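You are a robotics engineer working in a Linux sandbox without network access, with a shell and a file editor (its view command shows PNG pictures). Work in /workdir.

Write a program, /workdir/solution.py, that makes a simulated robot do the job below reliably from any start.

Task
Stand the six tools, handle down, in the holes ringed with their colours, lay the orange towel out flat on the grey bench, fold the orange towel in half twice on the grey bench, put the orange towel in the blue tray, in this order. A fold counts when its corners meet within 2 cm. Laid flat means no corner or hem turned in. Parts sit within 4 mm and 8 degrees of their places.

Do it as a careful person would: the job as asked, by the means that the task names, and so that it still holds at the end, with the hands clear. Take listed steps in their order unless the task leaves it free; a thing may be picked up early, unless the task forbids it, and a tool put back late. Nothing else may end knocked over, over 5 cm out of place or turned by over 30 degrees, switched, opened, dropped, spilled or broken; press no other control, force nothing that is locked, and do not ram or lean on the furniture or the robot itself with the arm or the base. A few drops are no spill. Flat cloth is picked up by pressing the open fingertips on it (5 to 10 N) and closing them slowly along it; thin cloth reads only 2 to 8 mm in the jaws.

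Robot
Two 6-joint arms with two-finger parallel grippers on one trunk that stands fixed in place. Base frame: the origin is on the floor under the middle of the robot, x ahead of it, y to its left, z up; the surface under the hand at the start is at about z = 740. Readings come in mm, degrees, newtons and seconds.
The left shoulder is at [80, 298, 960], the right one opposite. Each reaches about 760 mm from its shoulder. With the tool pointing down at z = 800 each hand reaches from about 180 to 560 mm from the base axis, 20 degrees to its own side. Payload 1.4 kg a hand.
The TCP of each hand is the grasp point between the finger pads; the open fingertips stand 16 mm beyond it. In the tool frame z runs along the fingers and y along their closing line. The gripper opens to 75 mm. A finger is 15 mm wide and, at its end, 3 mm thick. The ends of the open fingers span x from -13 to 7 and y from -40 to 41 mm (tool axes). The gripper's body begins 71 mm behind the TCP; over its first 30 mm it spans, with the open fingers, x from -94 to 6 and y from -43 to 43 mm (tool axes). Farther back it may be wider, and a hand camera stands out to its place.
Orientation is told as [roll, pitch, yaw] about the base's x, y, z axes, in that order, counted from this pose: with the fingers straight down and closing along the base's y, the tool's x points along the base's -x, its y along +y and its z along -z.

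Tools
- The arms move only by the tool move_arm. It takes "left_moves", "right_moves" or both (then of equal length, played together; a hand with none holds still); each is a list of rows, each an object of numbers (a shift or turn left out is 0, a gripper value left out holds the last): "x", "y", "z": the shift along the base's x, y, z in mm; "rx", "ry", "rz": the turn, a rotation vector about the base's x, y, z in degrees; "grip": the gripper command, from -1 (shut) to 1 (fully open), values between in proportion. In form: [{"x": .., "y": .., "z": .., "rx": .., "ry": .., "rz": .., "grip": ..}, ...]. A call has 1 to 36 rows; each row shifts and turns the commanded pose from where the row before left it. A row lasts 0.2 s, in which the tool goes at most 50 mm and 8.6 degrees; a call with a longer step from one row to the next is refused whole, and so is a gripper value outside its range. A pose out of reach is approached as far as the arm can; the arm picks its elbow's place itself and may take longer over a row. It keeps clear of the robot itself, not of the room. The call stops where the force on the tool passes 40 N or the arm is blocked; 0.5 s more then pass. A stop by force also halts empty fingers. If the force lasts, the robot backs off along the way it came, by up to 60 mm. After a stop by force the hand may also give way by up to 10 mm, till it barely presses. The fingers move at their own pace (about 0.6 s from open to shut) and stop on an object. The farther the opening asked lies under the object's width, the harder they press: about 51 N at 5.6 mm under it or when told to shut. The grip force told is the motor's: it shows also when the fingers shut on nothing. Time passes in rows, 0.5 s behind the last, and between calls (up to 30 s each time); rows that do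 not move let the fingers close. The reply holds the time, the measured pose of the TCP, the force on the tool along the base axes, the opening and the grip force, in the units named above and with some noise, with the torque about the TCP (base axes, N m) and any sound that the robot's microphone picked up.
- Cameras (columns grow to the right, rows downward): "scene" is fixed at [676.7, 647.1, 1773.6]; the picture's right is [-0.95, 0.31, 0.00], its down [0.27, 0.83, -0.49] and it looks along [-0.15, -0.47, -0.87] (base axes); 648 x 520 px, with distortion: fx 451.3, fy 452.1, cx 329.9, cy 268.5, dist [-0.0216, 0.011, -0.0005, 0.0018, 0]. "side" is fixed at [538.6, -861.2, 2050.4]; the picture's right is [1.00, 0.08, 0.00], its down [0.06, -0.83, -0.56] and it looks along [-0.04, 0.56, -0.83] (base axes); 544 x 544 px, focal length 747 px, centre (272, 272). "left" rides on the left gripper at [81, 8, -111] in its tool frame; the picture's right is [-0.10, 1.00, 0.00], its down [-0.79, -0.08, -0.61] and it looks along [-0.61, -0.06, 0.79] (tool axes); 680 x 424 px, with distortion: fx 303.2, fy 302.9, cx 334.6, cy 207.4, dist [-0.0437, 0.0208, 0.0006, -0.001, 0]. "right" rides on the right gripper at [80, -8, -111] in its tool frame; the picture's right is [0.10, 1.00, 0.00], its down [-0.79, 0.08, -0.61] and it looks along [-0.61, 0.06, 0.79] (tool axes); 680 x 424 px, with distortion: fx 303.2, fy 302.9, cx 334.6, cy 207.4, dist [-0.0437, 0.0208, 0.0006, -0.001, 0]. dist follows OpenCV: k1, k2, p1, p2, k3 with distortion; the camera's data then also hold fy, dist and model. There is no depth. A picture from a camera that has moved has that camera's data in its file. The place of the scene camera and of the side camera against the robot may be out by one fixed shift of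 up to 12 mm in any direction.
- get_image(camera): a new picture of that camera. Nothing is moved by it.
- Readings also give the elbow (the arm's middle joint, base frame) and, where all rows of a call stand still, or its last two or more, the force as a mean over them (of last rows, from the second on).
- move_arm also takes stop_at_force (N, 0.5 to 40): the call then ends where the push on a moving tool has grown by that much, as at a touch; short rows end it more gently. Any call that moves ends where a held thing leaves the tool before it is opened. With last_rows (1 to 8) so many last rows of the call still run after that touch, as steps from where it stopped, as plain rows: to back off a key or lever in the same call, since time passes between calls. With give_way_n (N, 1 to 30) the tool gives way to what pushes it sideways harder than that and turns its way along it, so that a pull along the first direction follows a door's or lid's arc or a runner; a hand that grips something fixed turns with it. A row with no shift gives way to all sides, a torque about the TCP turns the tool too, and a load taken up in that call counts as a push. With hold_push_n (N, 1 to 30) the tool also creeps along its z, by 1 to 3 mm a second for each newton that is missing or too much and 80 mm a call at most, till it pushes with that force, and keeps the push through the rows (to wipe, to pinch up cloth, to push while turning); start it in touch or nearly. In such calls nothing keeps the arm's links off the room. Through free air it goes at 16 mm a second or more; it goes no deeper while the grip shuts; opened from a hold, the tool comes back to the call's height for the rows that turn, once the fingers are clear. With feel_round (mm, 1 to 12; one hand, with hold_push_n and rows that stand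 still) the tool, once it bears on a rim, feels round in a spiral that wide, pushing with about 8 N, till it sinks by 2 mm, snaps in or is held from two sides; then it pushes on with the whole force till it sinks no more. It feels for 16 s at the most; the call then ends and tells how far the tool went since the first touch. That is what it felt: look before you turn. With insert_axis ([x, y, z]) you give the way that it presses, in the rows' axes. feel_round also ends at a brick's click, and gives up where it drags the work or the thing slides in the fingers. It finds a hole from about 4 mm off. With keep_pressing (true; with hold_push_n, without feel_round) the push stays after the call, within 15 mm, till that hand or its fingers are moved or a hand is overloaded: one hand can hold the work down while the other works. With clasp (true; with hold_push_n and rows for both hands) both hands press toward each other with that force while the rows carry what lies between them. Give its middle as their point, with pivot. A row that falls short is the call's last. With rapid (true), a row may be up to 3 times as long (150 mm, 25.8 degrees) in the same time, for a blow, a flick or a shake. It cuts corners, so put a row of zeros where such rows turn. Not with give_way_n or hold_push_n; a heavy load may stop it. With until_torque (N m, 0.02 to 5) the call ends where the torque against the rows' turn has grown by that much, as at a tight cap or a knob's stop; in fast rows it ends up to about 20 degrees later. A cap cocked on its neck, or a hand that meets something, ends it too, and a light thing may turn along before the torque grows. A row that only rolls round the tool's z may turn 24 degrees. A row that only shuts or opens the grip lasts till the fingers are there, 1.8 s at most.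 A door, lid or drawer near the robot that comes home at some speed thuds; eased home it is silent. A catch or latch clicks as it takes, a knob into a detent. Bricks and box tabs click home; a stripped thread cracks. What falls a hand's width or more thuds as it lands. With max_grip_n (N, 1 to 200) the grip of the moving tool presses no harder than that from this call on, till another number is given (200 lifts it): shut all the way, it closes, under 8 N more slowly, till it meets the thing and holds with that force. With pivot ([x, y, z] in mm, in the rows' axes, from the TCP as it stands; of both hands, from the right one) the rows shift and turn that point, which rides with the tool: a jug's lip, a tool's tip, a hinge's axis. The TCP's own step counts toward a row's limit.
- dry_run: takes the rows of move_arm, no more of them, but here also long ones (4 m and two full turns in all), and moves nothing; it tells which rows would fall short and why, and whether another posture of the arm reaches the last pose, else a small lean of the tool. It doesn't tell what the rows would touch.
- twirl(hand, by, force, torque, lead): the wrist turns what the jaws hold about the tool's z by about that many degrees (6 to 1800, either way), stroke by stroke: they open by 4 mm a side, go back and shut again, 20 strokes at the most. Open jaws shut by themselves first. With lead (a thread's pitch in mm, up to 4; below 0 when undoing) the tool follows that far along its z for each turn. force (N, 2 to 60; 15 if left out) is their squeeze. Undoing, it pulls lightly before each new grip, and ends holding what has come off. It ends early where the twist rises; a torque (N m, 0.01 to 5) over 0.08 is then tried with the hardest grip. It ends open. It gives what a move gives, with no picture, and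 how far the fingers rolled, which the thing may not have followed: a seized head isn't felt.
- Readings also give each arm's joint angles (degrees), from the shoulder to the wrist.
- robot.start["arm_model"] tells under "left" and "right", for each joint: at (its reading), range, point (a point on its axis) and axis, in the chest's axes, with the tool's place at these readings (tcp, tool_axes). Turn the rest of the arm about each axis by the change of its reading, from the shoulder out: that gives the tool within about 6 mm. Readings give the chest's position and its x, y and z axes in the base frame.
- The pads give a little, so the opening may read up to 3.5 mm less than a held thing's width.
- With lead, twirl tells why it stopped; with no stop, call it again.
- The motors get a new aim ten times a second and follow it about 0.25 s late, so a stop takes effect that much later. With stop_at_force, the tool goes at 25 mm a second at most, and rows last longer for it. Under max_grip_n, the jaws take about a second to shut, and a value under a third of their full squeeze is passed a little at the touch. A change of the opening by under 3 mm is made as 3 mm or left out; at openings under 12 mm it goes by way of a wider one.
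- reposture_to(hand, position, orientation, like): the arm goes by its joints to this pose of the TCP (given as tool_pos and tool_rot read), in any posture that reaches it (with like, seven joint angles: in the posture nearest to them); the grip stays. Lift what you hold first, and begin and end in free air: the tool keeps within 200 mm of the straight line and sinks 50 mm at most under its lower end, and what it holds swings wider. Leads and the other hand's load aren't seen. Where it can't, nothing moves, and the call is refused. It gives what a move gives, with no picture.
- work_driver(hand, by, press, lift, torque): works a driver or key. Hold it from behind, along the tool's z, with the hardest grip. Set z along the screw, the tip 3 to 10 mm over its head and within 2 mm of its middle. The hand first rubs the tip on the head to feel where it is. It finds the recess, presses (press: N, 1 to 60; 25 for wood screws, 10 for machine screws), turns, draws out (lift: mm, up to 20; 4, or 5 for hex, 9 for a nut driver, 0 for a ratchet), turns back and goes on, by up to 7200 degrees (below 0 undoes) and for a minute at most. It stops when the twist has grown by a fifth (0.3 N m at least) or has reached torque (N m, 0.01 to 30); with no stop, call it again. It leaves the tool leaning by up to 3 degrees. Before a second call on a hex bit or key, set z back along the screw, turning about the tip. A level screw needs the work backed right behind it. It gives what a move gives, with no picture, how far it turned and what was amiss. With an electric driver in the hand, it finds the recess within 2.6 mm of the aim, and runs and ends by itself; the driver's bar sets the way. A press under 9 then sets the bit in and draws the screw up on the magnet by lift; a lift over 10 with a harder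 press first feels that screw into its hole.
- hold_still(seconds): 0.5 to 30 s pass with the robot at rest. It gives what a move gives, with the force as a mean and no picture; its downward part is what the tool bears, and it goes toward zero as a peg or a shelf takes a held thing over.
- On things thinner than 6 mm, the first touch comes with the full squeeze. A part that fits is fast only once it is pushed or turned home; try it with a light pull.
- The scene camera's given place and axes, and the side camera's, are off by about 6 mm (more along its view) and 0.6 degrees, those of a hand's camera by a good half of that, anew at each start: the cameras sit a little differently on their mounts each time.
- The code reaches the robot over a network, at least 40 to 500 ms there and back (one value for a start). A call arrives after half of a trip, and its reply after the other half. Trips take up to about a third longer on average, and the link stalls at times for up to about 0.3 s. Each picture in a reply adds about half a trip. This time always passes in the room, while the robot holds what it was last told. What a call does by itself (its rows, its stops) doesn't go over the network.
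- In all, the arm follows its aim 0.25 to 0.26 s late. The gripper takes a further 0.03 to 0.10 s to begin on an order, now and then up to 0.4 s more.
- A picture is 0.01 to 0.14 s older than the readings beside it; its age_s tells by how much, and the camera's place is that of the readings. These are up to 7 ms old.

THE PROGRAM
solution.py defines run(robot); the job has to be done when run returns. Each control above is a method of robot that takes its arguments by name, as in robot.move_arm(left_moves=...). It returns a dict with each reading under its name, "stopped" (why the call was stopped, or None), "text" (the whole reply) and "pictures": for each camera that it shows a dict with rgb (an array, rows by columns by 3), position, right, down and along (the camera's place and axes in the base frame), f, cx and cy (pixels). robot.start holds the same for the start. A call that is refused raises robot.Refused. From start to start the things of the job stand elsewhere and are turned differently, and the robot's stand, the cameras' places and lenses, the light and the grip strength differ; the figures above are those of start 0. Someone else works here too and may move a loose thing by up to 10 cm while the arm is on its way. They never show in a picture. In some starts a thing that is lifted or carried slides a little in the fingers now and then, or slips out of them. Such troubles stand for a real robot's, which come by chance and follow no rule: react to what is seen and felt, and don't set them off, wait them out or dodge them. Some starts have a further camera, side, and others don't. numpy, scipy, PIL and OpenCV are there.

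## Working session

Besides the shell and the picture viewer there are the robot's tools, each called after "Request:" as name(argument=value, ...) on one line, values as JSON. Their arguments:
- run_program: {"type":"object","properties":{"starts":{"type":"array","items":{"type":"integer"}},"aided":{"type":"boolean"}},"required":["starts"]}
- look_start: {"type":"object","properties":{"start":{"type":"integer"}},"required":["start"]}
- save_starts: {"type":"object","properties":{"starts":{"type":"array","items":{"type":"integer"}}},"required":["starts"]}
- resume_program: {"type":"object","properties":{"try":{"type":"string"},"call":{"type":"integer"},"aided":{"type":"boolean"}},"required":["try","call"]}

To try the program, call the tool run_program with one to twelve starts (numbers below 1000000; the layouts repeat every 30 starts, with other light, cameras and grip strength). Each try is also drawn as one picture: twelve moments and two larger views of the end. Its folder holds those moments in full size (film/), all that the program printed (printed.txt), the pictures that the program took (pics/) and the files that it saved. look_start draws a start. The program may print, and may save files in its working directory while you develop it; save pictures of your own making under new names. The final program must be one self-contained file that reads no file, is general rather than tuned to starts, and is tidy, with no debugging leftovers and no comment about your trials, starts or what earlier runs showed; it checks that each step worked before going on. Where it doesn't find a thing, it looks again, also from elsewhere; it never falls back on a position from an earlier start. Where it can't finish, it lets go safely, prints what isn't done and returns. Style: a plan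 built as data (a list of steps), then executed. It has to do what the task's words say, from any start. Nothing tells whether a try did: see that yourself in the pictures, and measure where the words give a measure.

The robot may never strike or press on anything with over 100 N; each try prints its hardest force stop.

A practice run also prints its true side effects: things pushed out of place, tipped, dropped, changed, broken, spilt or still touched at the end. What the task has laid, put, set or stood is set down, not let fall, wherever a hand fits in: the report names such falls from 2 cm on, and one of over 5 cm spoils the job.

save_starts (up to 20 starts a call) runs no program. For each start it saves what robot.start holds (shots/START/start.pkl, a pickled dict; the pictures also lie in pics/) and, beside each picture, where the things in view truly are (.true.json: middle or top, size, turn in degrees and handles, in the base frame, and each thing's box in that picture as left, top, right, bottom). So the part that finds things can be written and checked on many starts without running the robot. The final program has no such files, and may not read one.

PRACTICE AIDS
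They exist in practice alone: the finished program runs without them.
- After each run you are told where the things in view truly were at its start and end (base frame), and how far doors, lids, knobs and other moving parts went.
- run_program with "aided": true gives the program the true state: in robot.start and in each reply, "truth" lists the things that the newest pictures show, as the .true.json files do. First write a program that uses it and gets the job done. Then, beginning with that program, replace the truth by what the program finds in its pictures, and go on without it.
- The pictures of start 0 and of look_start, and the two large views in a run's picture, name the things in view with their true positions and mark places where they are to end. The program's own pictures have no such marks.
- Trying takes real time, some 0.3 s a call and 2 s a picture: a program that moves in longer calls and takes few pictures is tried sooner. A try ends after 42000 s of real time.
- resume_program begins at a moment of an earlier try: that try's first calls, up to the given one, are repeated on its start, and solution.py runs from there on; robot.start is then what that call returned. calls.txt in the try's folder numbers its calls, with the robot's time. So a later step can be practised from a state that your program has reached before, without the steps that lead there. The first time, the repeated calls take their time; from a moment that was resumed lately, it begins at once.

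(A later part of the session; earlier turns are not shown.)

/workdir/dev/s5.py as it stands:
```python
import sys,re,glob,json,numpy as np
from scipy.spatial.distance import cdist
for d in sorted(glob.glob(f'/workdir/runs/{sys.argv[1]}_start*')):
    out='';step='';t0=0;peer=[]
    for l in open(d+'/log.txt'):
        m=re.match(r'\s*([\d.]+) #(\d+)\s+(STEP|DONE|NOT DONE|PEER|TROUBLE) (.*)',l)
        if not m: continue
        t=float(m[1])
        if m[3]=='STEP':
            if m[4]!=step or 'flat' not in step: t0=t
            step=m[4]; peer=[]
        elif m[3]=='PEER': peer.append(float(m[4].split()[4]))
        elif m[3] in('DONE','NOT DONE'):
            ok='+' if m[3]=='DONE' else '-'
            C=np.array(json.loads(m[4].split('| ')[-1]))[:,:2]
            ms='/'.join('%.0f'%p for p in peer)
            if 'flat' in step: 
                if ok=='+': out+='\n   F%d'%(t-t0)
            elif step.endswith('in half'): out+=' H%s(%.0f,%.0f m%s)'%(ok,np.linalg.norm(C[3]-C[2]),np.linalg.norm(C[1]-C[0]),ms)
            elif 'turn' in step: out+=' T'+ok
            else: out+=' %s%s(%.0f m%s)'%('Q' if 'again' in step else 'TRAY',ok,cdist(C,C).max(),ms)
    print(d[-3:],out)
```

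```bash
cd /workdir/dev; cat src/60_tools.py
```

```text
# ---------------------------------------------------------------- standing the tools
# A handle is given as (end, axis): the middle of its free end, and the direction from there to the head.

GRASP_LEAN, GRASP_OPENING, LET_GO_OPENING = 22.0, 34.0, 26.0
# A handle that meets the near rim slides in as the wrist yields, one on the far rim jams: so aim a little short.
HOLE_AIM = np.array([-0.6, 0.0, 0.0])


def handle_in(frame, handle):
    return frame[0] + frame[1] @ handle[0], frame[1] @ handle[1]


def handle_scores(views, colour, ends, axes, first=2.0):
    """For each of many handles, how well the views show its colour on it, from first on, and none around it: 1 at best."""
    s = np.arange(first, HANDLE_LENGTH - 1, 3.0)
    total = count = 0
    for view in views:
        mask = cv2.GaussianBlur(colour_mask(view, colour).astype(np.float32), (0, 0), 0.8)
        side = unit(np.cross(axes, ends - view.pose[0]))[:, None]

        def amount(image, stations, offsets):
            return sum(sample(image, view.project(ends[:, None] + stations[:, None] * axes[:, None] + o * side)).sum(1) for o in offsets) / len(offsets)

        shown = amount(view.free, s, (-3.5, 0, 3.5))
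        beyond = np.array([-3.0, -6, -9, HANDLE_LENGTH + 4, HANDLE_LENGTH + 8])[0 if first < 5 else 3:]
        total = total + 1.5 * amount(mask, s, (-3.5, 0, 3.5)) - 0.5 * shown - amount(mask, s, (-10, 10)) - amount(mask, beyond, (0,))
        count = count + shown
    return total / max(count.max(), 8)


def fit_handle(views, colour, handle, frame, spread, with_end=True):
    """Fits a handle to the edges in the views; spread tells its freedom in the frame's axes. Also tells the share of edges that agree."""
    middle = handle[0] + HANDLE_LENGTH / 2 * handle[1]

    def trial(x):
        axis = turn(frame @ x[3:]) @ handle[1]
        return middle + frame @ x[:3] - HANDLE_LENGTH / 2 * axis, axis

    def edges_in(view, x):
        outline = Outline()
        outline.handle(*trial(x), view.pose[0], colour, 20, with_end)
        return outline.arrays()

    x = np.zeros(6)
    for reach in (7, 4, 3, 2):
        matches = [match_edges(view, view.pose, edges_in(view, x), reach, reach > 2) for view in views]

        def misfit(y):
            across = np.concatenate([((view.project(edges_in(view, y)[0][found]) - uv) * normal).sum(1)
                                     for view, (uv, normal, found) in zip(views, matches)]) / max(reach / 5, 0.5)
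            return np.concatenate([np.sign(across) * np.sqrt(np.log1p(across ** 2)), y / spread])

        solved = least_squares(misfit, x, method='lm', max_nfev=60)
        x = solved.x
    in_view = sum(view.sees(edges_in(view, x)[0]).sum() for view in views)
    return trial(x), (abs(solved.fun[:-6]) < 1.3).sum() / max(in_view, 20)


def lying_handle(views, colour, middle, yaw):
    """The handle that lies near this middle and heading, from two views or more; or None."""
    rng = np.random.default_rng(0)
    mean, spread = np.array([*middle, yaw, 0.0]), np.array([9, 9, 12, 6, 7.0])
    for _ in range(6):
        x = mean + spread * rng.standard_normal((1200, 5))
        axes = np.column_stack([np.cos(np.radians(x[:, 3])), np.sin(np.radians(x[:, 3])), np.tan(np.radians(x[:, 4]))])
        axes = unit(axes)
        scores = handle_scores(views, colour, x[:, :3] - HANDLE_LENGTH / 2 * axes, axes)
        elite = x[np.argsort(scores)[-40:]]
        mean, spread = elite.mean(0), 1.3 * elite.std(0) + 0.2
    k = scores.argmax()
    middle, axis = x[k, :3], axes[k]

    def head_shows(way):
        line = middle + np.outer(np.arange(4.0, 32, 2) + HANDLE_LENGTH / 2, way)
        side = 17 * unit(np.cross(way, UP))
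        shown = [sample(v.lab, v.project(np.array([line - side / 6, line, line + side / 6, line - side, line + side]))) for v in views]
        return np.mean([length(s[:3, None] - s[None, 3:]).min(1).mean() for s in shown])

    axis = max((axis, -axis), key=head_shows)
    (end, axis), share = fit_handle(views, colour, (middle - HANDLE_LENGTH / 2 * axis, axis), np.eye(3), np.full(6, 3.0))
    LOG('  candidate', middle, yaw, scores[k], share, end, axis * 57.3)
    above_bench = min(end[2], end[2] + HANDLE_LENGTH * axis[2]) > BENCH - 4
    return (end, axis) if scores[k] > 0.45 and share > 0.55 and above_bench else None


def find_fixtures(scene):
    """Looks for the stand and the board anew; returns the views."""
    rig, board, stand = scene.rig, scene.board, scene.stand
    withdraw(rig)
    views = [rig.look(name) for name in rig.fixed]
    found = set()
    for fixture, shift, swerve in ((stand, 0, 20), (board, 0, -20), (stand, -90, 40), (stand, 90, -30)):
        if fixture not in found:
            view = look_at(rig, rig.left, fixture.to_base(fixture.middle + [0, shift, 0]), 360, swerve)
            if view:
                views.append(view)
                if stand.anchor(view, [level_pose(*search_stand(view, stand.rings))]):
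                    found.add(stand)
                if board.anchor(view, [stand.pose, level_pose(*search_board(view)[:2])]):
                    found.add(board)
    if stand not in found:
        raise Failure('the stand is not in view')
    return views


def likely_places(scene, colour, views):
    """Middles and headings at which a tool may lie: in its notch, where the views show its colour, and where further views do."""
    end, axis = handle_in(scene.board.pose, scene.board.in_notch(colour))
    yield end + HANDLE_LENGTH / 2 * axis, heading(axis)
    plan, marks = Plan((120, -200), (860, 560), 4.0), [[(s, 0, 0) for s in np.linspace(-48, 48, 13)]]
    for further in ((), ((350, 50), (600, 50), (350, 430), (600, 430))):
        views = views + [view for xy in further for view in [look_at(scene.rig, scene.rig.left, at_height(xy, BENCH), 400)] if view]
        layers = {z: standing_out(plan, views, [colour], z, 1.0) for z in (7, 19, 31, 43)}
        for _ in range(3):
            (_, xy, yaw), z = max(((best_match(plan, [layer], marks, range(0, 180, 8)), z) for z, layer in layers.items()), key=lambda b: b[0][0])
            yield at_height(xy, BENCH + z), yaw
            for layer in layers.values():
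                layer[length(plan.xy - xy) < 40] = 0


def find_tool(scene, colour, views):
    """Finds a tool that is not where it was, by looking at the likely places from close by."""
    rig, board = scene.rig, scene.board
    board.lying.pop(colour, None)
    for middle, yaw in likely_places(scene, colour, views):
        close = [view for swerve in (-40, 40) for view in [look_at(rig, rig.left, middle, 270, swerve)] if view]
        handle = len(close) == 2 and lying_handle(close, colour, middle, yaw)
        if handle:
            board.lying[colour] = handle_in(undo(board.pose), handle)
            return
    raise Failure('it is nowhere to be seen')


def plan_grasp(scene, colour, handle, stations):
    """The hand's pose that takes this handle with most room and reach, with the camera toward the handle's end; or None."""
    end, axis = handle
    level = along(heading(axis))
    points = np.vstack([gripper_points(GRASP_OPENING), gripper_points(2 * HANDLE_RADIUS)])
    best = (-4.0, None)
    for roll in (0, -8, 8, -16, 16, -24, 24, -34, 34):
        tilt = swing_onto(level, axis) @ turn(roll * level)
        R = tilt @ hand_axes(heading(axis), -GRASP_LEAN)
        for station in stations:
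            for height in (4, 7, 10, 12):
                pose = end + station * axis + height * tilt @ UP, R
                reach = min(scene.rig.left.slack(raised(pose, up)) for up in (0, 60))
                if reach > 2:
                    room = scene.clearance(pose[0] + points @ R.T, but=colour)
                    merit = min(room, 3.5) + 0.2 * min(reach, 10) - 0.03 * abs(roll) - 0.3 * height + 0.06 * (station - stations[0])
                    if merit > best[0]:
                        centres, radii = body_of(scene.rig.left.side, pose, GRASP_OPENING)
                        merit += 0.3 * min((scene.stand.gap(centres[:9]) - radii[:9]).min() - 8, 0)
                        best = max(best, (merit, pose, room, reach, roll, station, height), key=lambda b: b[0])
    LOG('  grasp', best[0], *best[2:])
    return best[1]


def is_holding(arm):
    return 1.0 < arm.width < 22


def holds_tool(arm):
    return 7 < arm.width < 16


def take_tool(scene, colour):
    """Picks up a lying tool; returns its handle in the hand's frame."""
    rig, board, arm = scene.rig, scene.board, scene.rig.left
    end, axis = handle = handle_in(board.pose, board.lying[colour])
    grasp = (plan_grasp(scene, colour, handle, (50, 56, 62, 68))
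             or plan_grasp(scene, colour, (end + HANDLE_LENGTH * axis, -axis), (48, 54, 60)))
    if grasp is None:
        raise Failure('the hand cannot get at it')
    held = handle_in(undo(grasp), handle)
    hover = raised(grasp, 55)
    above = at_height(hover[0], max(hover[0][2] + 40, min(arm.pose[0][2], BENCH + 170))), hover[1]
    rig.move({arm: [above], rig.right: [rest_pose(rig.right)]}, straight=False, openings={arm: GRASP_OPENING}, rest=0)
    rig.move({arm: [hover]}, rest=3)
    view = rig.look('left')
    if abs(board.lying[colour][0] - board.in_notch(colour)[0]).max() < 8:
        handle = handle_in(board.anchor(view) or board.pose, board.lying[colour])
    seen, share = fit_handle([view], colour, handle, rz(heading(axis)), np.array([8, 3, 0.5, 0.3, 0.3, 2.0]))
    score = handle_scores([view], colour, seen[0][None], seen[1][None])[0]
    LOG('  lying', seen[0] - handle[0], seen[1] * 57.3, share, score)
    if share < 0.5 or score < 0.25:
        raise Failure('it has moved')
    R = swing_onto(axis, seen[1]) @ grasp[1]
    grasp = seen[0] - R @ held[0], R
    arrived = (rig.move({arm: [raised(grasp, 25)]}, speed=90, rest=2) and rig.settle({arm: raised(grasp, 25)}, 2.0, weights=(1, 1, 0.4)) < 8
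               and rig.move({arm: [grasp]}, speed=50, rest=2) and rig.settle({arm: grasp}, 1.3) < 3.5)
    LOG('  settled', arrived, arm.pose[0] - grasp[0])
    if arrived:
        rig.grip([arm], [24, 16, 0], rest=2)
    if not (arrived and holds_tool(arm)):
        rig.grip([arm], [GRASP_OPENING], rest=2)
        rig.move({arm: [raised(grasp, 55)]}, speed=60)
        raise Failure('the fingers do not get hold of it')
    end, axis = handle_in(undo(arm.pose), seen)
    del board.lying[colour]
    rig.move({arm: [raised(grasp, 25)]}, speed=60, rest=0)
    return end * [1, 0, 1], unit(axis * [1, 0, 1])


def lay_tool_back(scene, colour, held):
    """Lays the held tool into its notch and lets go."""
    rig, board, arm = scene.rig, scene.board, scene.rig.left
    end, axis = handle_in(board.pose, board.in_notch(colour))
    R = hand_axes(heading(axis) + (180 if held[1][0] > 0 else 0), -GRASP_LEAN)
    R = swing_onto(R @ held[1], axis) @ R
    R = max((turn(roll * axis) @ R for roll in (0, -12, 12, -24, 24)), key=lambda R: min(arm.slack((end - R @ held[0], R)), 8))
    goal = end + 2 * UP - R @ held[0], R
    rig.move({arm: [raised(arm.pose, max(BENCH + 150 - arm.pose[0][2], 0)), raised(goal, 110)]}, straight=False, rest=0)
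    for height in (25, 0):
        rig.move({arm: [raised(goal, height)]}, speed=70, rest=2)
        rig.settle({arm: raised(goal, height)}, 2.0, tries=2)
    rig.grip([arm], [18, GRASP_OPENING], rest=2)
    rig.move({arm: [raised(goal, 70)]})
    board.lying[colour] = board.in_notch(colour)


def watching_pose(scene, colour):
    """Where the right hand sees a hole from the side, past the tools that stand."""
    stand, arm = scene.stand, scene.rig.right
    target, R = stand.to_base(stand.hole(colour) + 20 * UP), hand_axes(stand.yaw + 58, 50)
    poses = [(target - distance * R @ unit([-0.43, 0, 0.9]) - R @ arm.mount()[0], R) for distance in range(300, 520, 20)]
    return next((pose for pose in poses if arm.slack(pose) > 5), rest_pose(arm))


def upright_pose(held, end):
    """The hand's pose, in the stand's frame, that holds the tool upright with its handle's end at this place."""
    R = hand_axes(0, 90 - GRASP_LEAN)
    R = swing_onto(R @ held[1], UP) @ R
    return end - R @ held[0], R


def measure_held(scene, colour, held):
    """Looks at the held tool with both hands; returns its handle in the hand's frame, and the stand's frame if the left hand saw it."""
    rig, stand, arm = scene.rig, scene.stand, scene.rig.left
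    views = [rig.look('right'), rig.look('left')]
    if not holds_tool(arm):
        raise Failure('it has slipped out of the fingers')
    DUMP('held', ([copy.deepcopy(v) for v in views], stand, held, colour, arm))
    aside = stand.anchor(views[0])
    if aside is None:
        raise Failure('the stand has moved')
    frame = stand.anchor(views[1])
    views[0].pose = chain(frame or aside, chain(undo(aside), views[0].pose))
    parts = [arm.pose[0] + part @ arm.pose[1].T for part in gripper_parts(arm.width + 2)]
    ring = stand.to_base([stand.hole(colour) + (RING_RADIUS + 1) * along(a) for a in range(0, 360, 30)])
    views[0].hide(parts + [ring])
    views[1].hide([np.vstack(parts[3:6] + parts[8:11]), ring])
    slips = np.array([(angle, slide) for angle in range(-30, 31, 2) for slide in range(-30, 31, 2)])
    ends, axes = np.array([handle_in((arm.pose[0], arm.pose[1] @ ry(a)), (held[0] + s * held[1], held[1])) for a, s in slips]).transpose(1, 0, 2)
    scores = handle_scores(views, colour, ends, axes) - 0.002 * abs(slips).sum(1)
    k = scores.argmax()
    seen, share = fit_handle(views, colour, (ends[k], axes[k]), arm.pose[1], np.array([3, 1.5, 3, 1.5, 4, 1.5]))
    found = handle_in(undo(arm.pose), seen)
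    over = handle_in(undo(frame or aside), seen)
    LOG('  measured', scores[k], share, found[0], found[1] * 57.3, 'over hole', over[0] - stand.hole(colour), over[1] * 57.3, frame is None)
    if scores[k] < 0.25:
        raise Failure('it does not sit in the fingers as it should')
    return found, frame


def aim_at_hole(scene, colour, held):
    """Looks and corrects until the handle's end is just over its hole."""
    rig, stand, arm = scene.rig, scene.stand, scene.rig.left
    aim = stand.hole(colour) + HOLE_AIM
    for attempt in range(7):
        held, seen = measure_held(scene, colour, held)
        frame = seen or stand.pose
        end, axis = handle_in(undo(frame), handle_in(arm.pose, held))
        miss = end - aim
        near = length(axis[:2]) < 0.04 and miss[2] < 12
        if seen and near and abs(miss[0]) < 1.8 + 0.1 * attempt and abs(miss[1]) < 1.0 + 0.1 * attempt:
            break
        goal = chain(frame, upright_pose(held, aim + 6 * UP))
        fine = near and length(miss[:2]) < 5
        if not fine:
            rig.move({arm: [raised(goal, max(miss[2] - 14, 0)), goal]}, speed=50, rest=2)
        rig.settle({arm: goal}, 0.7 if fine else 1.0, held[0], (1, 1, 0.4), swing=not fine)
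    return held, frame


def lower_into_hole(scene, colour, held, frame):
    """Lowers the handle to the bottom of the hole, as far as the hand has room; tells whether it went in."""
    rig, arm = scene.rig, scene.rig.left
    aim, above = scene.stand.hole(colour) + HOLE_AIM, arm.pose

    def miss():
        return handle_in(undo(frame), handle_in(arm.pose, held))[0] - aim

    def pose_at(ahead, depth):
        return above[0] + frame[1] @ [ahead - first[0], 0, -depth - first[2]], above[1]

    first = miss()
    for ahead, depth in ((0, 8), (-3, 9), (0, 13)):
        rig.move({arm: [pose_at(ahead, depth)]}, speed=25, rest=2)
        LOG('  down', depth, miss(), arm.force)
        if miss()[2] < -5.5:
            break
    else:
        rig.move({arm: [raised(above, 3)]}, speed=40, rest=2)
        return False
    points = gripper_points(LET_GO_OPENING) @ above[1].T
    deepest = next((d for d in np.arange(HOLE_DEPTH - 1, 18, -1) if scene.clearance(pose_at(0, d)[0] + points) > 2.5), 18)
    for depth in (17, deepest):
        rig.move({arm: [pose_at(0.4, depth)]}, speed=25, rest=2)
    LOG('  down', depth, miss(), arm.force)
    return miss()[2] < -12


def put_in_hole(scene, colour, held):
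    """Turns the held tool upright, sets it down in its hole, and backs away."""
    rig, stand, arm = scene.rig, scene.stand, scene.rig.left
    hole, watch = stand.hole(colour), watching_pose(scene, colour)
    rig.move({arm: [raised(arm.pose, max(BENCH + 115 - arm.pose[0][2], 0))] + [stand.placed(upright_pose(held, hole + way)) for way in ([-65, 0, 50], 25 * UP)],
              rig.right: [rig.right.pose, pose_between(rig.right.pose, watch, 0.6), watch]}, speed=120, rest=3)
    for _ in range(4):
        held, frame = aim_at_hole(scene, colour, held)
        if lower_into_hole(scene, colour, held, frame):
            break
    else:
        raise Failure('it does not go into its hole')
    rig.grip([arm], [17, LET_GO_OPENING], rest=2)
    (p, R), back = arm.pose, -along(stand.yaw)
    rig.move({arm: [(p + 35 * back + 16 * UP, R), (p + 70 * back + 70 * UP, R)]}, speed=70, rest=1)


def stands_in_hole(scene, colour, view):
    frame = scene.stand.anchor(view)
    if frame is None:
        return False
    end, axis = handle_in(frame, scene.stand.in_hole(colour))
    axes = unit(axis + [(x, y, 0) for x in (-0.03, 0, 0.03) for y in (-0.03, 0, 0.03)])
    score = handle_scores([view], colour, np.tile(end, (len(axes), 1)), axes, HOLE_DEPTH + 4).max()
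    LOG('  STANDS', colour, score, [(o['tilt'], o['foot_top_z'][0]) for n, o in _STATE['truth'].items() if n.startswith(colour + ' ') and 'tray' not in n])
    return score > 0.4


def stand_tool(scene, colour, trouble=None):
    """Stands one tool in its hole, looking for things anew whenever they are not as expected."""
    rig, arm = scene.rig, scene.rig.left
    held = None
    for attempt in range(6):
        try:
            if trouble:
                views = find_fixtures(scene)
                if held and not is_holding(arm):
                    held = None
                if held and (attempt >= 3 or not holds_tool(arm)):
                    held = lay_tool_back(scene, colour, held)
                if not held:
                    rig.move({arm: [rest_pose(arm)], rig.right: [watching_pose(scene, colour)]}, straight=False, openings={arm: FULL_OPENING}, rest=3)
                    if any(stands_in_hole(scene, colour, view) for view in [rig.look('right'), *views] if view.name in SIDES):
                        break
                    rig.move({rig.right: [rest_pose(rig.right)]}, straight=False)
                    find_tool(scene, colour, views)
            held = held or take_tool(scene, colour)
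            if held[1][0] > 0:
                held = lay_tool_back(scene, colour, held)
                held = take_tool(scene, colour)
            put_in_hole(scene, colour, held)
            held = None
            if stands_in_hole(scene, colour, rig.look('right')):
                break
            raise Failure('it does not stand in its hole')
        except TROUBLES as failure:
            trouble = failure
            LOG('TROUBLE', colour, failure, '' if isinstance(failure, Failure) else traceback.format_exc())
    else:
        if held and is_holding(arm):
            lay_tool_back(scene, colour, held)
        raise trouble
    scene.stand.filled.add(colour)


def check_tools(scene):
    """Looks whether all tools still stand, and sees to those that do not seem to."""
    rig, stand = scene.rig, scene.stand
    middle = min(COLOURS, key=lambda colour: abs(stand.hole(colour)[1]))
    travel(scene, {rig.left: rest_pose(rig.left), rig.right: watching_pose(scene, middle)})
    view = rig.look('right')
    for colour in [colour for colour in COLOURS if not stands_in_hole(scene, colour, view)]:
        stand.filled.discard(colour)
        stand_tool(scene, colour, Failure('it does not stand any more'))
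```

```bash
cd /workdir/dev; cat src/50_survey.py; cat t14.py; cat ed.py; cat g1.py
```

```text
# ---------------------------------------------------------------- what stands on the bench

PLATFORM = (0, 0, 828), (168, 435, 35)  # middle and half size of the slab that the arms stand on
TRAY_HALF, TRAY_WALL, TRAY_TOP, TRAY_FLOOR = np.array([150.0, 120.0]), 6.0, 30.0, 4.0


def box_gap(points, centre, half):
    outside = abs(points - centre) - half
    return length(np.maximum(outside, 0)) + np.minimum(outside.max(-1), 0)


def tool_gap(points, handle):
    end, axis = handle
    s = np.clip((points - end) @ axis, 0, TOOL_LENGTH)
    return length(points - end - np.outer(s, axis)) - np.where(s > HANDLE_LENGTH + 15, HEAD_RADIUS, HANDLE_RADIUS)


def level_pose(xy, yaw):
    return at_height(xy, BENCH), rz(yaw)


class Fixture:
    """A rigid thing with a frame of its own, which pictures of its edges keep up to date."""
    middle = np.zeros(3)

    def __init__(self, pose):
        self.pose = pose

    @property
    def yaw(self):
        return heading(self.pose[1][:, 0])

    def to_base(self, points):
        return self.pose[0] + np.asarray(points, float) @ self.pose[1].T

    def to_local(self, points):
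        return (np.asarray(points, float) - self.pose[0]) @ self.pose[1]

    def placed(self, pose):
        return chain(self.pose, pose)

    def anchor(self, view, guesses=()):
        """The thing's frame as the view shows it, or None; it is sought where it was and at the guessed frames."""
        trials = [(self.pose, 3.0, 0.5, (6, 4, 3, 2)), (self.pose, 4.0, 0.5, (16, 10, 6, 4, 3, 2))]
        trials += [(guess, 12.0, 1.5, (12, 8, 5, 3, 2)) for guess in guesses]
        best = (None, None, 0, 0.0)
        for frame, shift, twist, reaches in trials:
            fit = fit_camera(view, chain(undo(frame), view.pose), np.repeat([shift, twist], 3), self.edges, reaches)
            best = max(best, fit, key=lambda f: f[2])
            if best[3] > 0.85:
                break
        pose, _, agree, share = best
        frame = chain(view.pose, undo(pose)) if agree >= 22 and share > 0.5 else None
        LOG('   anchor', type(self).__name__, view.name, agree, share, frame and frame[0] + frame[1] @ self.middle - self.to_base(self.middle))
        if frame and agree >= 50:
            R = rz(heading(frame[1][:, 0]))
            self.pose = frame[0] + (frame[1] - R) @ self.middle, R
        return frame


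class Board(Fixture):
    """The board: which tool belongs in which notch, and where the tools lie that do not stand yet."""

    def __init__(self, pose, notches):
        super().__init__(pose)
        self.notches = notches
        self.lying = {colour: self.in_notch(colour) for colour in COLOURS}

    def in_notch(self, colour):
        return np.array([NOTCH_X[self.notches[colour]], HANDLE_END_Y, NOTCH_Z]), np.array([0.0, -1.0, 0.0])

    def edges(self, eye):
        return board_edges(eye, self.lying)

    def gap(self, points, but=None):
        points = self.to_local(points)
        return np.min([box_gap(points, (0, 0, 0), (*BOARD_HALF, BOARD_TOP)), box_gap(points, (STAND_X, 0, 0), (*STAND_HALF, STAND_TOP))]
                      + [box_gap(points, (-40, y, 0), (130, 4, RAIL_TOP)) for y in RAIL_Y]
                      + [tool_gap(points, handle) for colour, handle in self.lying.items() if colour != but], axis=0)


class Stand(Fixture):
    """The stand, in the frame that the board has while the stand is at its place on it."""
    middle = np.array([STAND_X, 0.0, STAND_TOP])

    def __init__(self, pose, rings):
        super().__init__(pose)
        self.rings, self.filled = rings, set()

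    def hole(self, colour):
        return hole_place(self.rings[colour])

    def in_hole(self, colour):
        return self.hole(colour) - HOLE_DEPTH * UP, UP

    def edges(self, eye):
        return stand_edges(eye, self.rings)

    def gap(self, points):
        points = self.to_local(points)
        return np.min([box_gap(points, (STAND_X, 0, 0), (*STAND_HALF, STAND_TOP))] + [tool_gap(points, self.in_hole(c)) for c in self.filled], axis=0)


class Tray(Fixture):
    """The tray, in a frame on the bench under its middle, x along its length; its place is x, y and heading."""

    def __init__(self, place):
        super().__init__(level_pose(place, place[2]))
        self.place, self.corners = np.array(place, float), rectangle(self.pose[0], place[2], TRAY_HALF)

    def is_near(self, other, distance, angle):
        return length(self.pose[0] - other.pose[0]) < distance and abs(wrap(self.yaw - other.yaw, 180)) < angle

    def gap(self, points):
        points = self.to_local(points)
        wall = abs(box_gap(points[:, :2], 0, TRAY_HALF - TRAY_WALL / 2)) - TRAY_WALL / 2
        return np.maximum(wall, points[:, 2] - TRAY_TOP)


class Scene:
    """The robot and all that is known about the bench."""

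    def __init__(self, robot):
        self.rig = Rig(robot)
        self.board = self.stand = self.tray = None
        self.workplace = np.array([260.0, 0.0])  # the middle of the flat towel's near hem
        self.tray_moved = np.zeros(3)  # the shift and turn that the robot has given the tray
        self.tray_booked = None  # the tray as it was last seen from afar; close views place it a little differently
        self.tray_touched = False  # whether the robot may have moved it since
        self.towel = None  # its corners, while it lies flat or folded
        self.pickups = 0  # how often it was taken up as a heap
        self.open_side = None  # the heading in which its own corners lie, while it is folded
        self.gaps = {}  # how far apart these were last seen in each folded state
        self.trim = self.overshoot = 0.0  # how much farther the second fold is laid, and how far too far it then came to lie
        self.holds = {}  # for each hand with cloth, its axes while the cloth runs from it along the base's x

    def book_tray(self):
        if self.tray_touched:
            self.tray_moved += self.tray.place - self.tray_booked.place
            self.tray_moved[2] = wrap(self.tray_moved[2], 180)
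        self.tray_booked, self.tray_touched = self.tray, False

    @property
    def tray_home(self):
        """The tray as it would stand without the robot's doing."""
        return Tray(self.tray_booked.place - self.tray_moved)

    def gap(self, points, but=None):
        """How far each point is from the rigid things on the bench."""
        return np.min([self.board.gap(points, but)] + [thing.gap(points) for thing in (self.stand, self.tray) if thing and thing is not but], axis=0)

    def clearance(self, points, but=None):
        """The least distance of these points from the bench and the rigid things on it."""
        return min(points[:, 2].min() - BENCH, self.gap(points, but).min())

    def room(self, arm, pose, opening, other=None, but=None):
        """The least distance of an arm from the things, the robot and the other arm; the fingertips may touch the bench."""
        centres, radii = body_of(arm.side, pose, opening)
        gaps = np.minimum(self.gap(centres, but), box_gap(centres, *PLATFORM))
        behind_tips = (centres - pose[0]) @ pose[1][:, 2] < -20
        room = min((gaps - radii).min(), centres[behind_tips, 2].min() - BENCH)
        if other is not None:
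            others, sizes = body_of(-arm.side, other, 45)
            apart = cdist(centres, others) - radii[:, None] - sizes
            room = min(room, apart.min() - 6, apart[1:4].min() - 20, apart[:, 1:4].min() - 20)
        return room


# ---------------------------------------------------------------- finding the board and calibrating on it

def viewing_pose(arm, target, distance, yaw, roll=0.0):
    """A hand pose that shows the target in the free upper half of the picture, as nearly from above as the arm allows."""
    for lean in range(0, 70, 4):
        R = hand_axes(yaw, lean, roll)
        pose = target - distance * R @ unit([-0.43, 0, 0.9]) - R @ arm.mount()[0], R
        if arm.slack(pose) > 6 and pose[0][0] > 200 and pose[0][2] > BENCH + 120:
            return pose
    return None


def sight_board(view, board, stand):
    """The camera's pose against the untouched board from this picture alone, with its information matrix, or None."""
    marks = {c: np.array([end + s * axis for s in np.linspace(8, HANDLE_LENGTH - 8, 8)] + [stand.hole(c) + 10 * along(a) for a in range(0, 360, 60)])
             for c, (end, axis) in board.lying.items() if c != 'black'}
    pose = align_colours(view, chain(undo(board.pose), view.pose), marks)
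    for spread, reaches in (((10.0, 1.5), (8, 5, 3) if view.name in SIDES else (4, 3)), ((30.0, 4.0), (3, 2))):
        pose, information, agree, share = fit_camera(view, pose, np.repeat(spread, 3), lambda eye: np.hstack([board.edges(eye), stand.edges(eye)]), reaches)
    LOG('  sight', view.name, agree, share)
    return (pose, information) if agree > 70 and share > 0.7 else None


def calibrate(rig, place, sightings, fingertips):
    """Fits the board's place, the arms' errors and the fixed cameras to all sightings of the board at once."""
    names = list(rig.arms) + list(rig.fixed)
    spreads = [ARM_ERROR_SPREAD if name in rig.arms else np.repeat([6.0, 0.5], 3) for name in names]
    cuts = np.cumsum([3] + [len(s) for s in spreads])[:-1]
    floor = np.diag(np.repeat([0.7, 0.15], 3) ** 2)
    weights = [np.linalg.cholesky(np.linalg.inv(3 * np.linalg.inv(information) + floor)).T for _, _, information in sightings]

    def misfit(x):
        place, *errors = np.split(x, cuts)
        errors, trial = dict(zip(names, errors)), undo(level_pose(place, place[2]))
        out = [x[3:] / np.concatenate(spreads)]
        for (view, seen, _), weight in zip(sightings, weights):
            e = errors[view.name]
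            if view.name in rig.arms:
                arm = rig.arms[view.name]
                pose = chain(trial, arm.camera(forward(arm.side, arm.true_joints(*view.joints, e)), e))
            else:
                pose = chain(trial, nudged(view.pose, e))
            out.append(weight @ np.append(pose[0] - seen[0], turn_of(pose[1] @ seen[1].T)))
        for view, tips in fingertips:
            out.append((view.project(FINGERTIPS, rig.arms[view.name].mount(errors[view.name])) - tips).ravel() / 0.8)
        return np.concatenate(out)

    solved = least_squares(misfit, np.append(place, np.zeros(sum(map(len, spreads)))), loss='soft_l1', f_scale=2.0, max_nfev=25)
    misses = length(solved.fun[len(solved.x) - 3:][:6 * len(sightings)].reshape(-1, 6))
    if misses.max() > 8 and len(sightings) > 6:
        return calibrate(rig, place, [s for s, miss in zip(sightings, misses) if miss < misses.max()], fingertips)
    place, *errors = np.split(solved.x, cuts)
    return level_pose(place, place[2]), dict(zip(names, errors)), solved.fun


def rest_pose(arm):
    """Raised at its own side, out of the cameras' and the other arm's way."""
    return np.array([260.0, 400.0 * arm.side, 1020.0]), hand_axes(25 * arm.side, 20)


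def look_at(rig, arm, target, distance, swerve=0.0):
    """A picture of the target from above by this hand, or None if it is out of the arm's range."""
    poses = (viewing_pose(arm, target, distance, heading(target - arm_base(arm.side)) + swerve - more * arm.side) for more in (0, 45, 90))
    pose = next((pose for pose in poses if pose), None)
    if pose is None:
        return None
    rig.move({arm: [raised(arm.pose, max(pose[0][2] - arm.pose[0][2], 0)), (at_height(pose[0], max(pose[0][2], BENCH + 215)), pose[1])]}, straight=False, rest=4)
    return rig.look(arm.name)


def withdraw(rig):
    """Raises both hands and takes them to their rest."""
    rig.move({arm: [raised(arm.pose, max(BENCH + 215 - arm.pose[0][2], 0))] for arm in rig.arms.values()}, rest=0)
    rig.move({arm: [rest_pose(arm)] for arm in rig.arms.values()}, straight=False, rest=3)


# Looks at the board by each hand: the place along it, the distance, the hand's heading and its roll.
SURVEY_SHOTS = {'left': ((-20, 330, 0, 0), (20, 260, -45, 10), (60, 250, 30, -12), (-60, 260, 85, 0), (10, 250, 70, -25), (0, 280, 110, 15)),
                'right': ((-20, 430, 55, 0), (30, 380, 25, 20), (0, 380, 95, -10), (-30, 420, 75, 15), (0, 400, 45, -15), (20, 330, 65, 5))}


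def locate_board(rig):
    """The rough frame of the board, from the fixed cameras and, if need be, from several places of the left hand."""
    views = [rig.look(name) for name in list(rig.fixed) + ['left']]
    for xy in ((430, 280), (430, 80), (560, 400), None):
        place, yaw, score = max((search_board(view) for view in views), key=lambda found: found[2])
        if score > 0.45 or xy is None and score > 0.3:
            return level_pose(place, yaw), views
        views += [view for view in [xy and look_at(rig, rig.left, at_height(xy, BENCH), 400)] if view]
    raise Failure('the tool board is not in view')


def survey(scene):
    """Finds the board, reads its colours, looks at it from several sides with each hand, and calibrates."""
    rig = scene.rig
    rig.move({arm: [rest_pose(arm)] for arm in rig.arms.values()}, straight=False, openings=dict.fromkeys(rig.arms.values(), FULL_OPENING), rest=3)
    for attempt in range(3):
        frame, views = locate_board(rig)
        for arm in (rig.right, rig.left):
            for x, distance, yaw, roll in SURVEY_SHOTS[arm.name]:
                pose = viewing_pose(arm, frame[0] + frame[1] @ [x, 0, NOTCH_Z], distance - 25 * attempt, yaw + 7 * attempt, roll)
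                if pose is not None:
                    rig.move({arm: [pose]}, straight=False, rest=4)
                    views.append(rig.look(arm.name))
            if arm is rig.right:
                rig.move({arm: [rest_pose(arm)]}, straight=False)
        if learn_from(scene, views) or attempt == 2 and scene.board:
            return
        withdraw(rig)
    raise Failure('the tool board cannot be made out')


def learn_from(scene, views):
    """Reads the colours' order and calibrates; tells whether each hand saw the board often enough."""
    rig = scene.rig
    found = [(view, *search_board(view)) for view in views if view.name == 'left']
    place = np.median([(*xy, yaw) for _, xy, yaw, _ in found], axis=0)
    amounts = sum(score * (length(xy - place[:2]) < 25) * read_colours(view, xy, yaw) for view, xy, yaw, score in found)
    board, stand = Board(level_pose(place, place[2]), assign_colours(amounts[:, :6])), Stand(None, assign_colours(amounts[:, 6:]))
    sightings = [(view, *seen) for view in views for seen in [sight_board(view, board, stand)] if seen]
    counts = [sum(view.name == name for view, _, _ in sightings) for name in SIDES]
    if counts[0] < 2:
        return False
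    fingertips = []
    for arm in rig.arms.values():
        own = [view for view in views if view.name == arm.name]
        tips = find_fingertips(own) if len(own) > 3 else None
        if tips is not None and length(tips - own[0].project(FINGERTIPS, arm.given_mount)).max() < 30:
            fingertips.append((own[0], tips))
    board.pose, errors, fun = calibrate(rig, place, sightings, fingertips)
    stand.pose, scene.board, scene.stand = board.pose, board, stand
    for name, error in errors.items():
        if name in rig.arms:
            rig.arms[name].errors = error
        else:
            rig.fixed[name] = nudged(rig.fixed[name], error)
    LOG('survey', len(views), ''.join(v.name[0] for v, _, _ in sightings), len(fingertips), board.pose[0], board.yaw, 'cost', (fun ** 2).sum(), len(fun), errors)
    return min(counts) >= 3
HOLDS = {'V2': Hold(90, 64, 56, 27, 30, 20), 'V4': Hold(90, 73, 64, 31, 30, 20)}
def carries(scene):
    global HOLD
    VAR['k'] += 1; name = list(HOLDS)[VAR['k'] % 2]
    HOLD = HOLDS[name]; LOG('CARRY', name, frame_yaw(scene.towel), STACK())
    put_in_tray(scene)
def run(robot):
    global CORNERS_MEET
    robot = Spy(robot)
    scene = Scene(robot); rig = scene.rig
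    survey(scene)
    CHECKPOINT('surveyed', scene)
    r = np.random.default_rng(int(abs(robot.start['left_tool_pos'][0] * 10 + robot.start['right_tool_pos'][1] * 1000)))
    VAR.update(until=1450, rng=r, k=int(r.integers(2))); CORNERS_MEET = 70
    plan = build_plan(scene)
    plan[10] = plan[10]._replace(action=carries)
    LOG('LEFT', [s.name for s in execute(scene, plan[:11])])
    while _STATE['t'] < 1020:
        LOG('LEFT', [s.name for s in execute(scene, [Step('', lambda s: None, None, 1)] + plan[6:11])])
    LOG('LEFT', [s.name for s in execute(scene, plan[11:])])
    withdraw(rig)
def sub(f,a,b,n=1):
    f='/workdir/dev/src/'+f if '/' not in f else f
    s=open(f).read(); assert a in s,(f,a); open(f,'w').write(s.replace(a,b) if n==0 else s.replace(a,b,n))
def cut(f,a,b,new):
    "replace from the start of a up to (not including) b; b=None: to the end"
    f='/workdir/dev/src/'+f if '/' not in f else f
    s=open(f).read(); i=s.index(a); j=len(s) if b is None else s.index(b,i+1); open(f,'w').write(s[:i]+new+s[j:])
# offline dry run with a drawn world
exec(open('/workdir/dev/f1.py').read().split("if __name__")[0])
CHECKPOINT=ORDER=lambda *a:None
PATIENCE=(0,1),(70,70)
def dry(s,verbose):
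    global LOG
    sc,d=scene_of(s); fake(sc); rig=sc.rig; tr=d['blue tray']; W=dict(tray=Tray((*tr.get('centre',tr.get('top'))[:2],tr['yaw']+90)))
    for a in rig.arms.values(): a.q=a.joints_for(rest_pose(a)); a.aim=a.q.copy()
    A=np.array(d['orange towel']['own_corners'][2][:2]); c=np.array(d['orange towel']['centre'][:2])
    W['towel']=np.array([A,A+130*along(85)[:2],c+[0,110],c+[-90,20],c+[-50,-70],A+130*along(172)[:2]]);W['h']=6
    pics=rig.robot.start['pictures']
    def look_(n):
        v=View(n,dict(pics[n]),rig.fixed[n] if n in rig.fixed else rig.arms[n].camera()); im=np.full_like(v.rgb,100)
        g=v.on_level(np.stack(np.meshgrid(np.arange(im.shape[1]),np.arange(im.shape[0])),-1)+.5,BENCH); g1=v.on_level(np.stack(np.meshgrid(np.arange(im.shape[1]),np.arange(im.shape[0])),-1)+.5,BENCH+30)
        plan=Plan((0,-700),(1000,600),1.0)
        for poly,h,col in ((W['tray'].corners,30,(30,70,130)),(W['towel'],W['h'],(170,85,35))):
            m=plan.fill(poly)
            for k in (0,.5,1): im[plan.read(m,g+(g1-g)*k*h/30)>.5]=col
        v.rgb=im
        if n in rig.arms: rig.arms[n].hide_gripper(v)
        return v
    rig.look=look_
    G=globals(); saved={}
    def hook(name,after=None,before=None):
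        f=saved[name]=G[name]
        def g(*a,**k):
            before and before(); r=f(*a,**k); after and after(); return r
        G[name]=g
    o=lambda *p:sc.workplace+np.array(p,float)
    def tr_(): h=o(25,-170);u=along(40)[:2];v=along(130)[:2];e=h+350*u; W['towel']=np.array([e,e-70*u+70*v,h+60*u+50*v,h+60*u-50*v,e-70*u-70*v])
    def st(t,h=6): return lambda:W.update(towel=t(),h=h)
    hook('trail',before=tr_); hook('shift_tray',after=lambda:W.update(tray=Tray(sc.tray.place)))
    hook('trade_corner',before=st(lambda:np.array([o(20,200),o(20,-200),o(240,-85),o(180,-25),o(200,57)])-[0,sc.workplace[1]]))
    hook('lay_near',after=st(lambda:rectangle(o(203,-12),2,(162,145))))
    hook('lay_far',after=st(lambda:rectangle(o(193,-13),-4,(190,148)))); hook('smooth',after=st(lambda:rectangle(o(203,3),2,(204,148))))
    def apex(): W['towel']=rectangle(o(150,2),1,(60,149)) if W['h']==6 else rectangle(o(150,0),-2,(58,102))
    hook('take_hem',after=apex)
    hook('fold_over',after=lambda:W.update(towel=rectangle(o(106,-4),-2,(102,154)),h=12) if W['h']==6 else W.update(towel=rectangle(o(133,0),-2,(77,102)),h=22))
    hook('turn_towel',after=st(lambda:rectangle(o(160,0),-2,(154,102)),12))
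    hook('put_in_tray',after=st(lambda:rectangle(sc.tray.pose[0],0,(102,77)),22))
    saved['stretch']=G['stretch']; G['stretch']=lambda scene:(saved['stretch'](scene),450)[1]
    saved['TOWEL']=G['TOWEL']; G['TOWEL']=lambda:np.array([[900,900,0.]]*4)
    lines=[]; LOG=lambda *a:lines.append(' '.join(str(round(float(x),2) if isinstance(x,(float,np.floating)) else x) for x in a))
    t=time.time(); VAR.update(until=1,rng=np.random.default_rng(0))
    try: left=execute(sc,[Step('', lambda s: None, None, 1)] + [s._replace(tries=1) for s in build_plan(sc)[6:-1]])
    finally:
        G.update(saved)
        if verbose: print('\n'.join(l[:330] for l in lines))
    import re
    worst=[(int(m[2]),int(m[3]),k) for k,l in enumerate(lines) if 'carry' in l or 'stages' in l for m in re.findall(r'(-?\d+)/(-?\d+)/(-?\d+)/(-?\d+)',l)]
    print(s,'left',[x.name for x in left][:1],[l[:80] for l in lines if 'TROUBLE' in l],'slack',min(worst),'room',min(w[1:] for w in worst),'travel',min((float(l.split()[-1]),k) for k,l in enumerate(lines) if 'travel' in l),round(time.time()-t))
for s in sys.argv[2:]: dry(int(s),int(sys.argv[1]))
```

```bash
cd /workdir; cat runs/08[456]_*/log.txt | grep TROUBLE | sed -E 's/^ *[0-9.]+ #[0-9]+ //; s/\|.*//' | cut -c1-90 | sort | uniq -c | sort -rn | head -30; python3 dev/s5.py 086 | cut -c1-220 | head -90
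```

```text
     27 TROUBLE it is nowhere to be seen 
     22 TROUBLE missed 
     14 TROUBLE the right hand cannot get at the towel 
     11 TROUBLE the towel is not in view 
     10 TROUBLE the left hand cannot get at the towel 
     10 TROUBLE it does not come to lie flat 
      9 TROUBLE refused it found no way there; nothing moved
      8 TROUBLE the towel is not in the right hand 
      7 TROUBLE the towel does not hang out 
      7 TROUBLE black it is not in the fingers 
      6 TROUBLE the tray has moved
      5 TROUBLE red it is nowhere to be seen 
      5 TROUBLE black the hand cannot get at it 
      4 TROUBLE yellow it does not sit in the fingers as it should 
      4 TROUBLE the towel is not in the left hand 
      3 TROUBLE an arm does not get through 
      2 TROUBLE the tray is not back in its place 
      1 TROUBLE the tray leaves no room for the towel 
      1 TROUBLE the hand cannot get at it 
      1 TROUBLE the arms were stopped: stopped in row 25 (right hand): the arm was blocked; the co
      1 TROUBLE red the fingers do not get hold of it 
      1 TROUBLE red it does not sit in the fingers as it should 
      1 TROUBLE put down an arm does not get through
      1 TROUBLE purple it is nowhere to be seen 
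      1 TROUBLE packet spoilt 
      1 TROUBLE neither hand gets hold of the towel 
      1 TROUBLE it is not in the fingers 
      1 TROUBLE blue it has slipped out of the fingers 
      1 TROUBLE blue it has moved 
      1 TROUBLE black it is nowhere to be seen 
210 
   F369 H+(12,7 m15/5) T+ Q+(18 m19) TRAY-(17 m24)
   F842 H-(17,11 m24/4)
   F210 H-(45,52 m22/36)
   F618 H+(19,26 m20/30) T+ Q+(39 m28) TRAY+(48 m45)
212 
   F338 H+(17,13 m13/17) T+ Q+(21 m19) TRAY+(27 m15)
213 
   F478 H+(17,15 m21/6) T- T+ Q-(19 m20)
   F230 H-(18,20 m16/32)
   F231 H-(22,12 m26/5)
   F488 H+(10,9 m12/4) T+ Q-(26 m25)
   F368 H+(14,9 m18/9) T+ Q+(19 m17) TRAY+(13 m16)
215 
   F1018 H-(16,17 m19/29)
   F324 H+(21,14 m20/18) T+ Q+(14 m17) TRAY+(11 m14)
216 
   F194 H-(22,6 m24/8)
   F669 H-(21,12 m24/8)
   F297 H-(22,16 m24/21)
   F519 H+(13,7 m15/5) T+ Q+(23 m25) TRAY+(18 m21)
217 
   F244 H+(18,11 m17/6) T+ Q+(13 m13) TRAY+(17 m20)
218 
   F377 H-(21,4 m25/18)
   F317 H+(20,14 m18/16) T- T- T- T-
220 
   F349 H-(34,17 m38/6)
   F512 H-(34,17 m36/8)
   F327 H-(22,14 m25/2)
   F814 H+(18,15 m20/18) T+ Q+(21 m25) TRAY+(26 m50)
223 
   F213 H-(20,13 m22/10)
   F416 H-(23,21 m25/26)
   F201 H-(22,13 m26/6)
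   F468 H-(22,3 m24/12)
   F445 H+(13,4 m16/5) T+ Q+(20 m22) TRAY+(14 m15)
226 
   F305 H-(98,22 m5/27)
227 
228 
   F243 H-(23,15 m26/6)
   F219 H-(21,9 m24/5)
   F772 H-(18,20 m16/26)
   F219 H-(17,22 m16/25)
   F221 H+(21,18 m19/29) T+ Q+(20 m22) TRAY+(23 m28)
```

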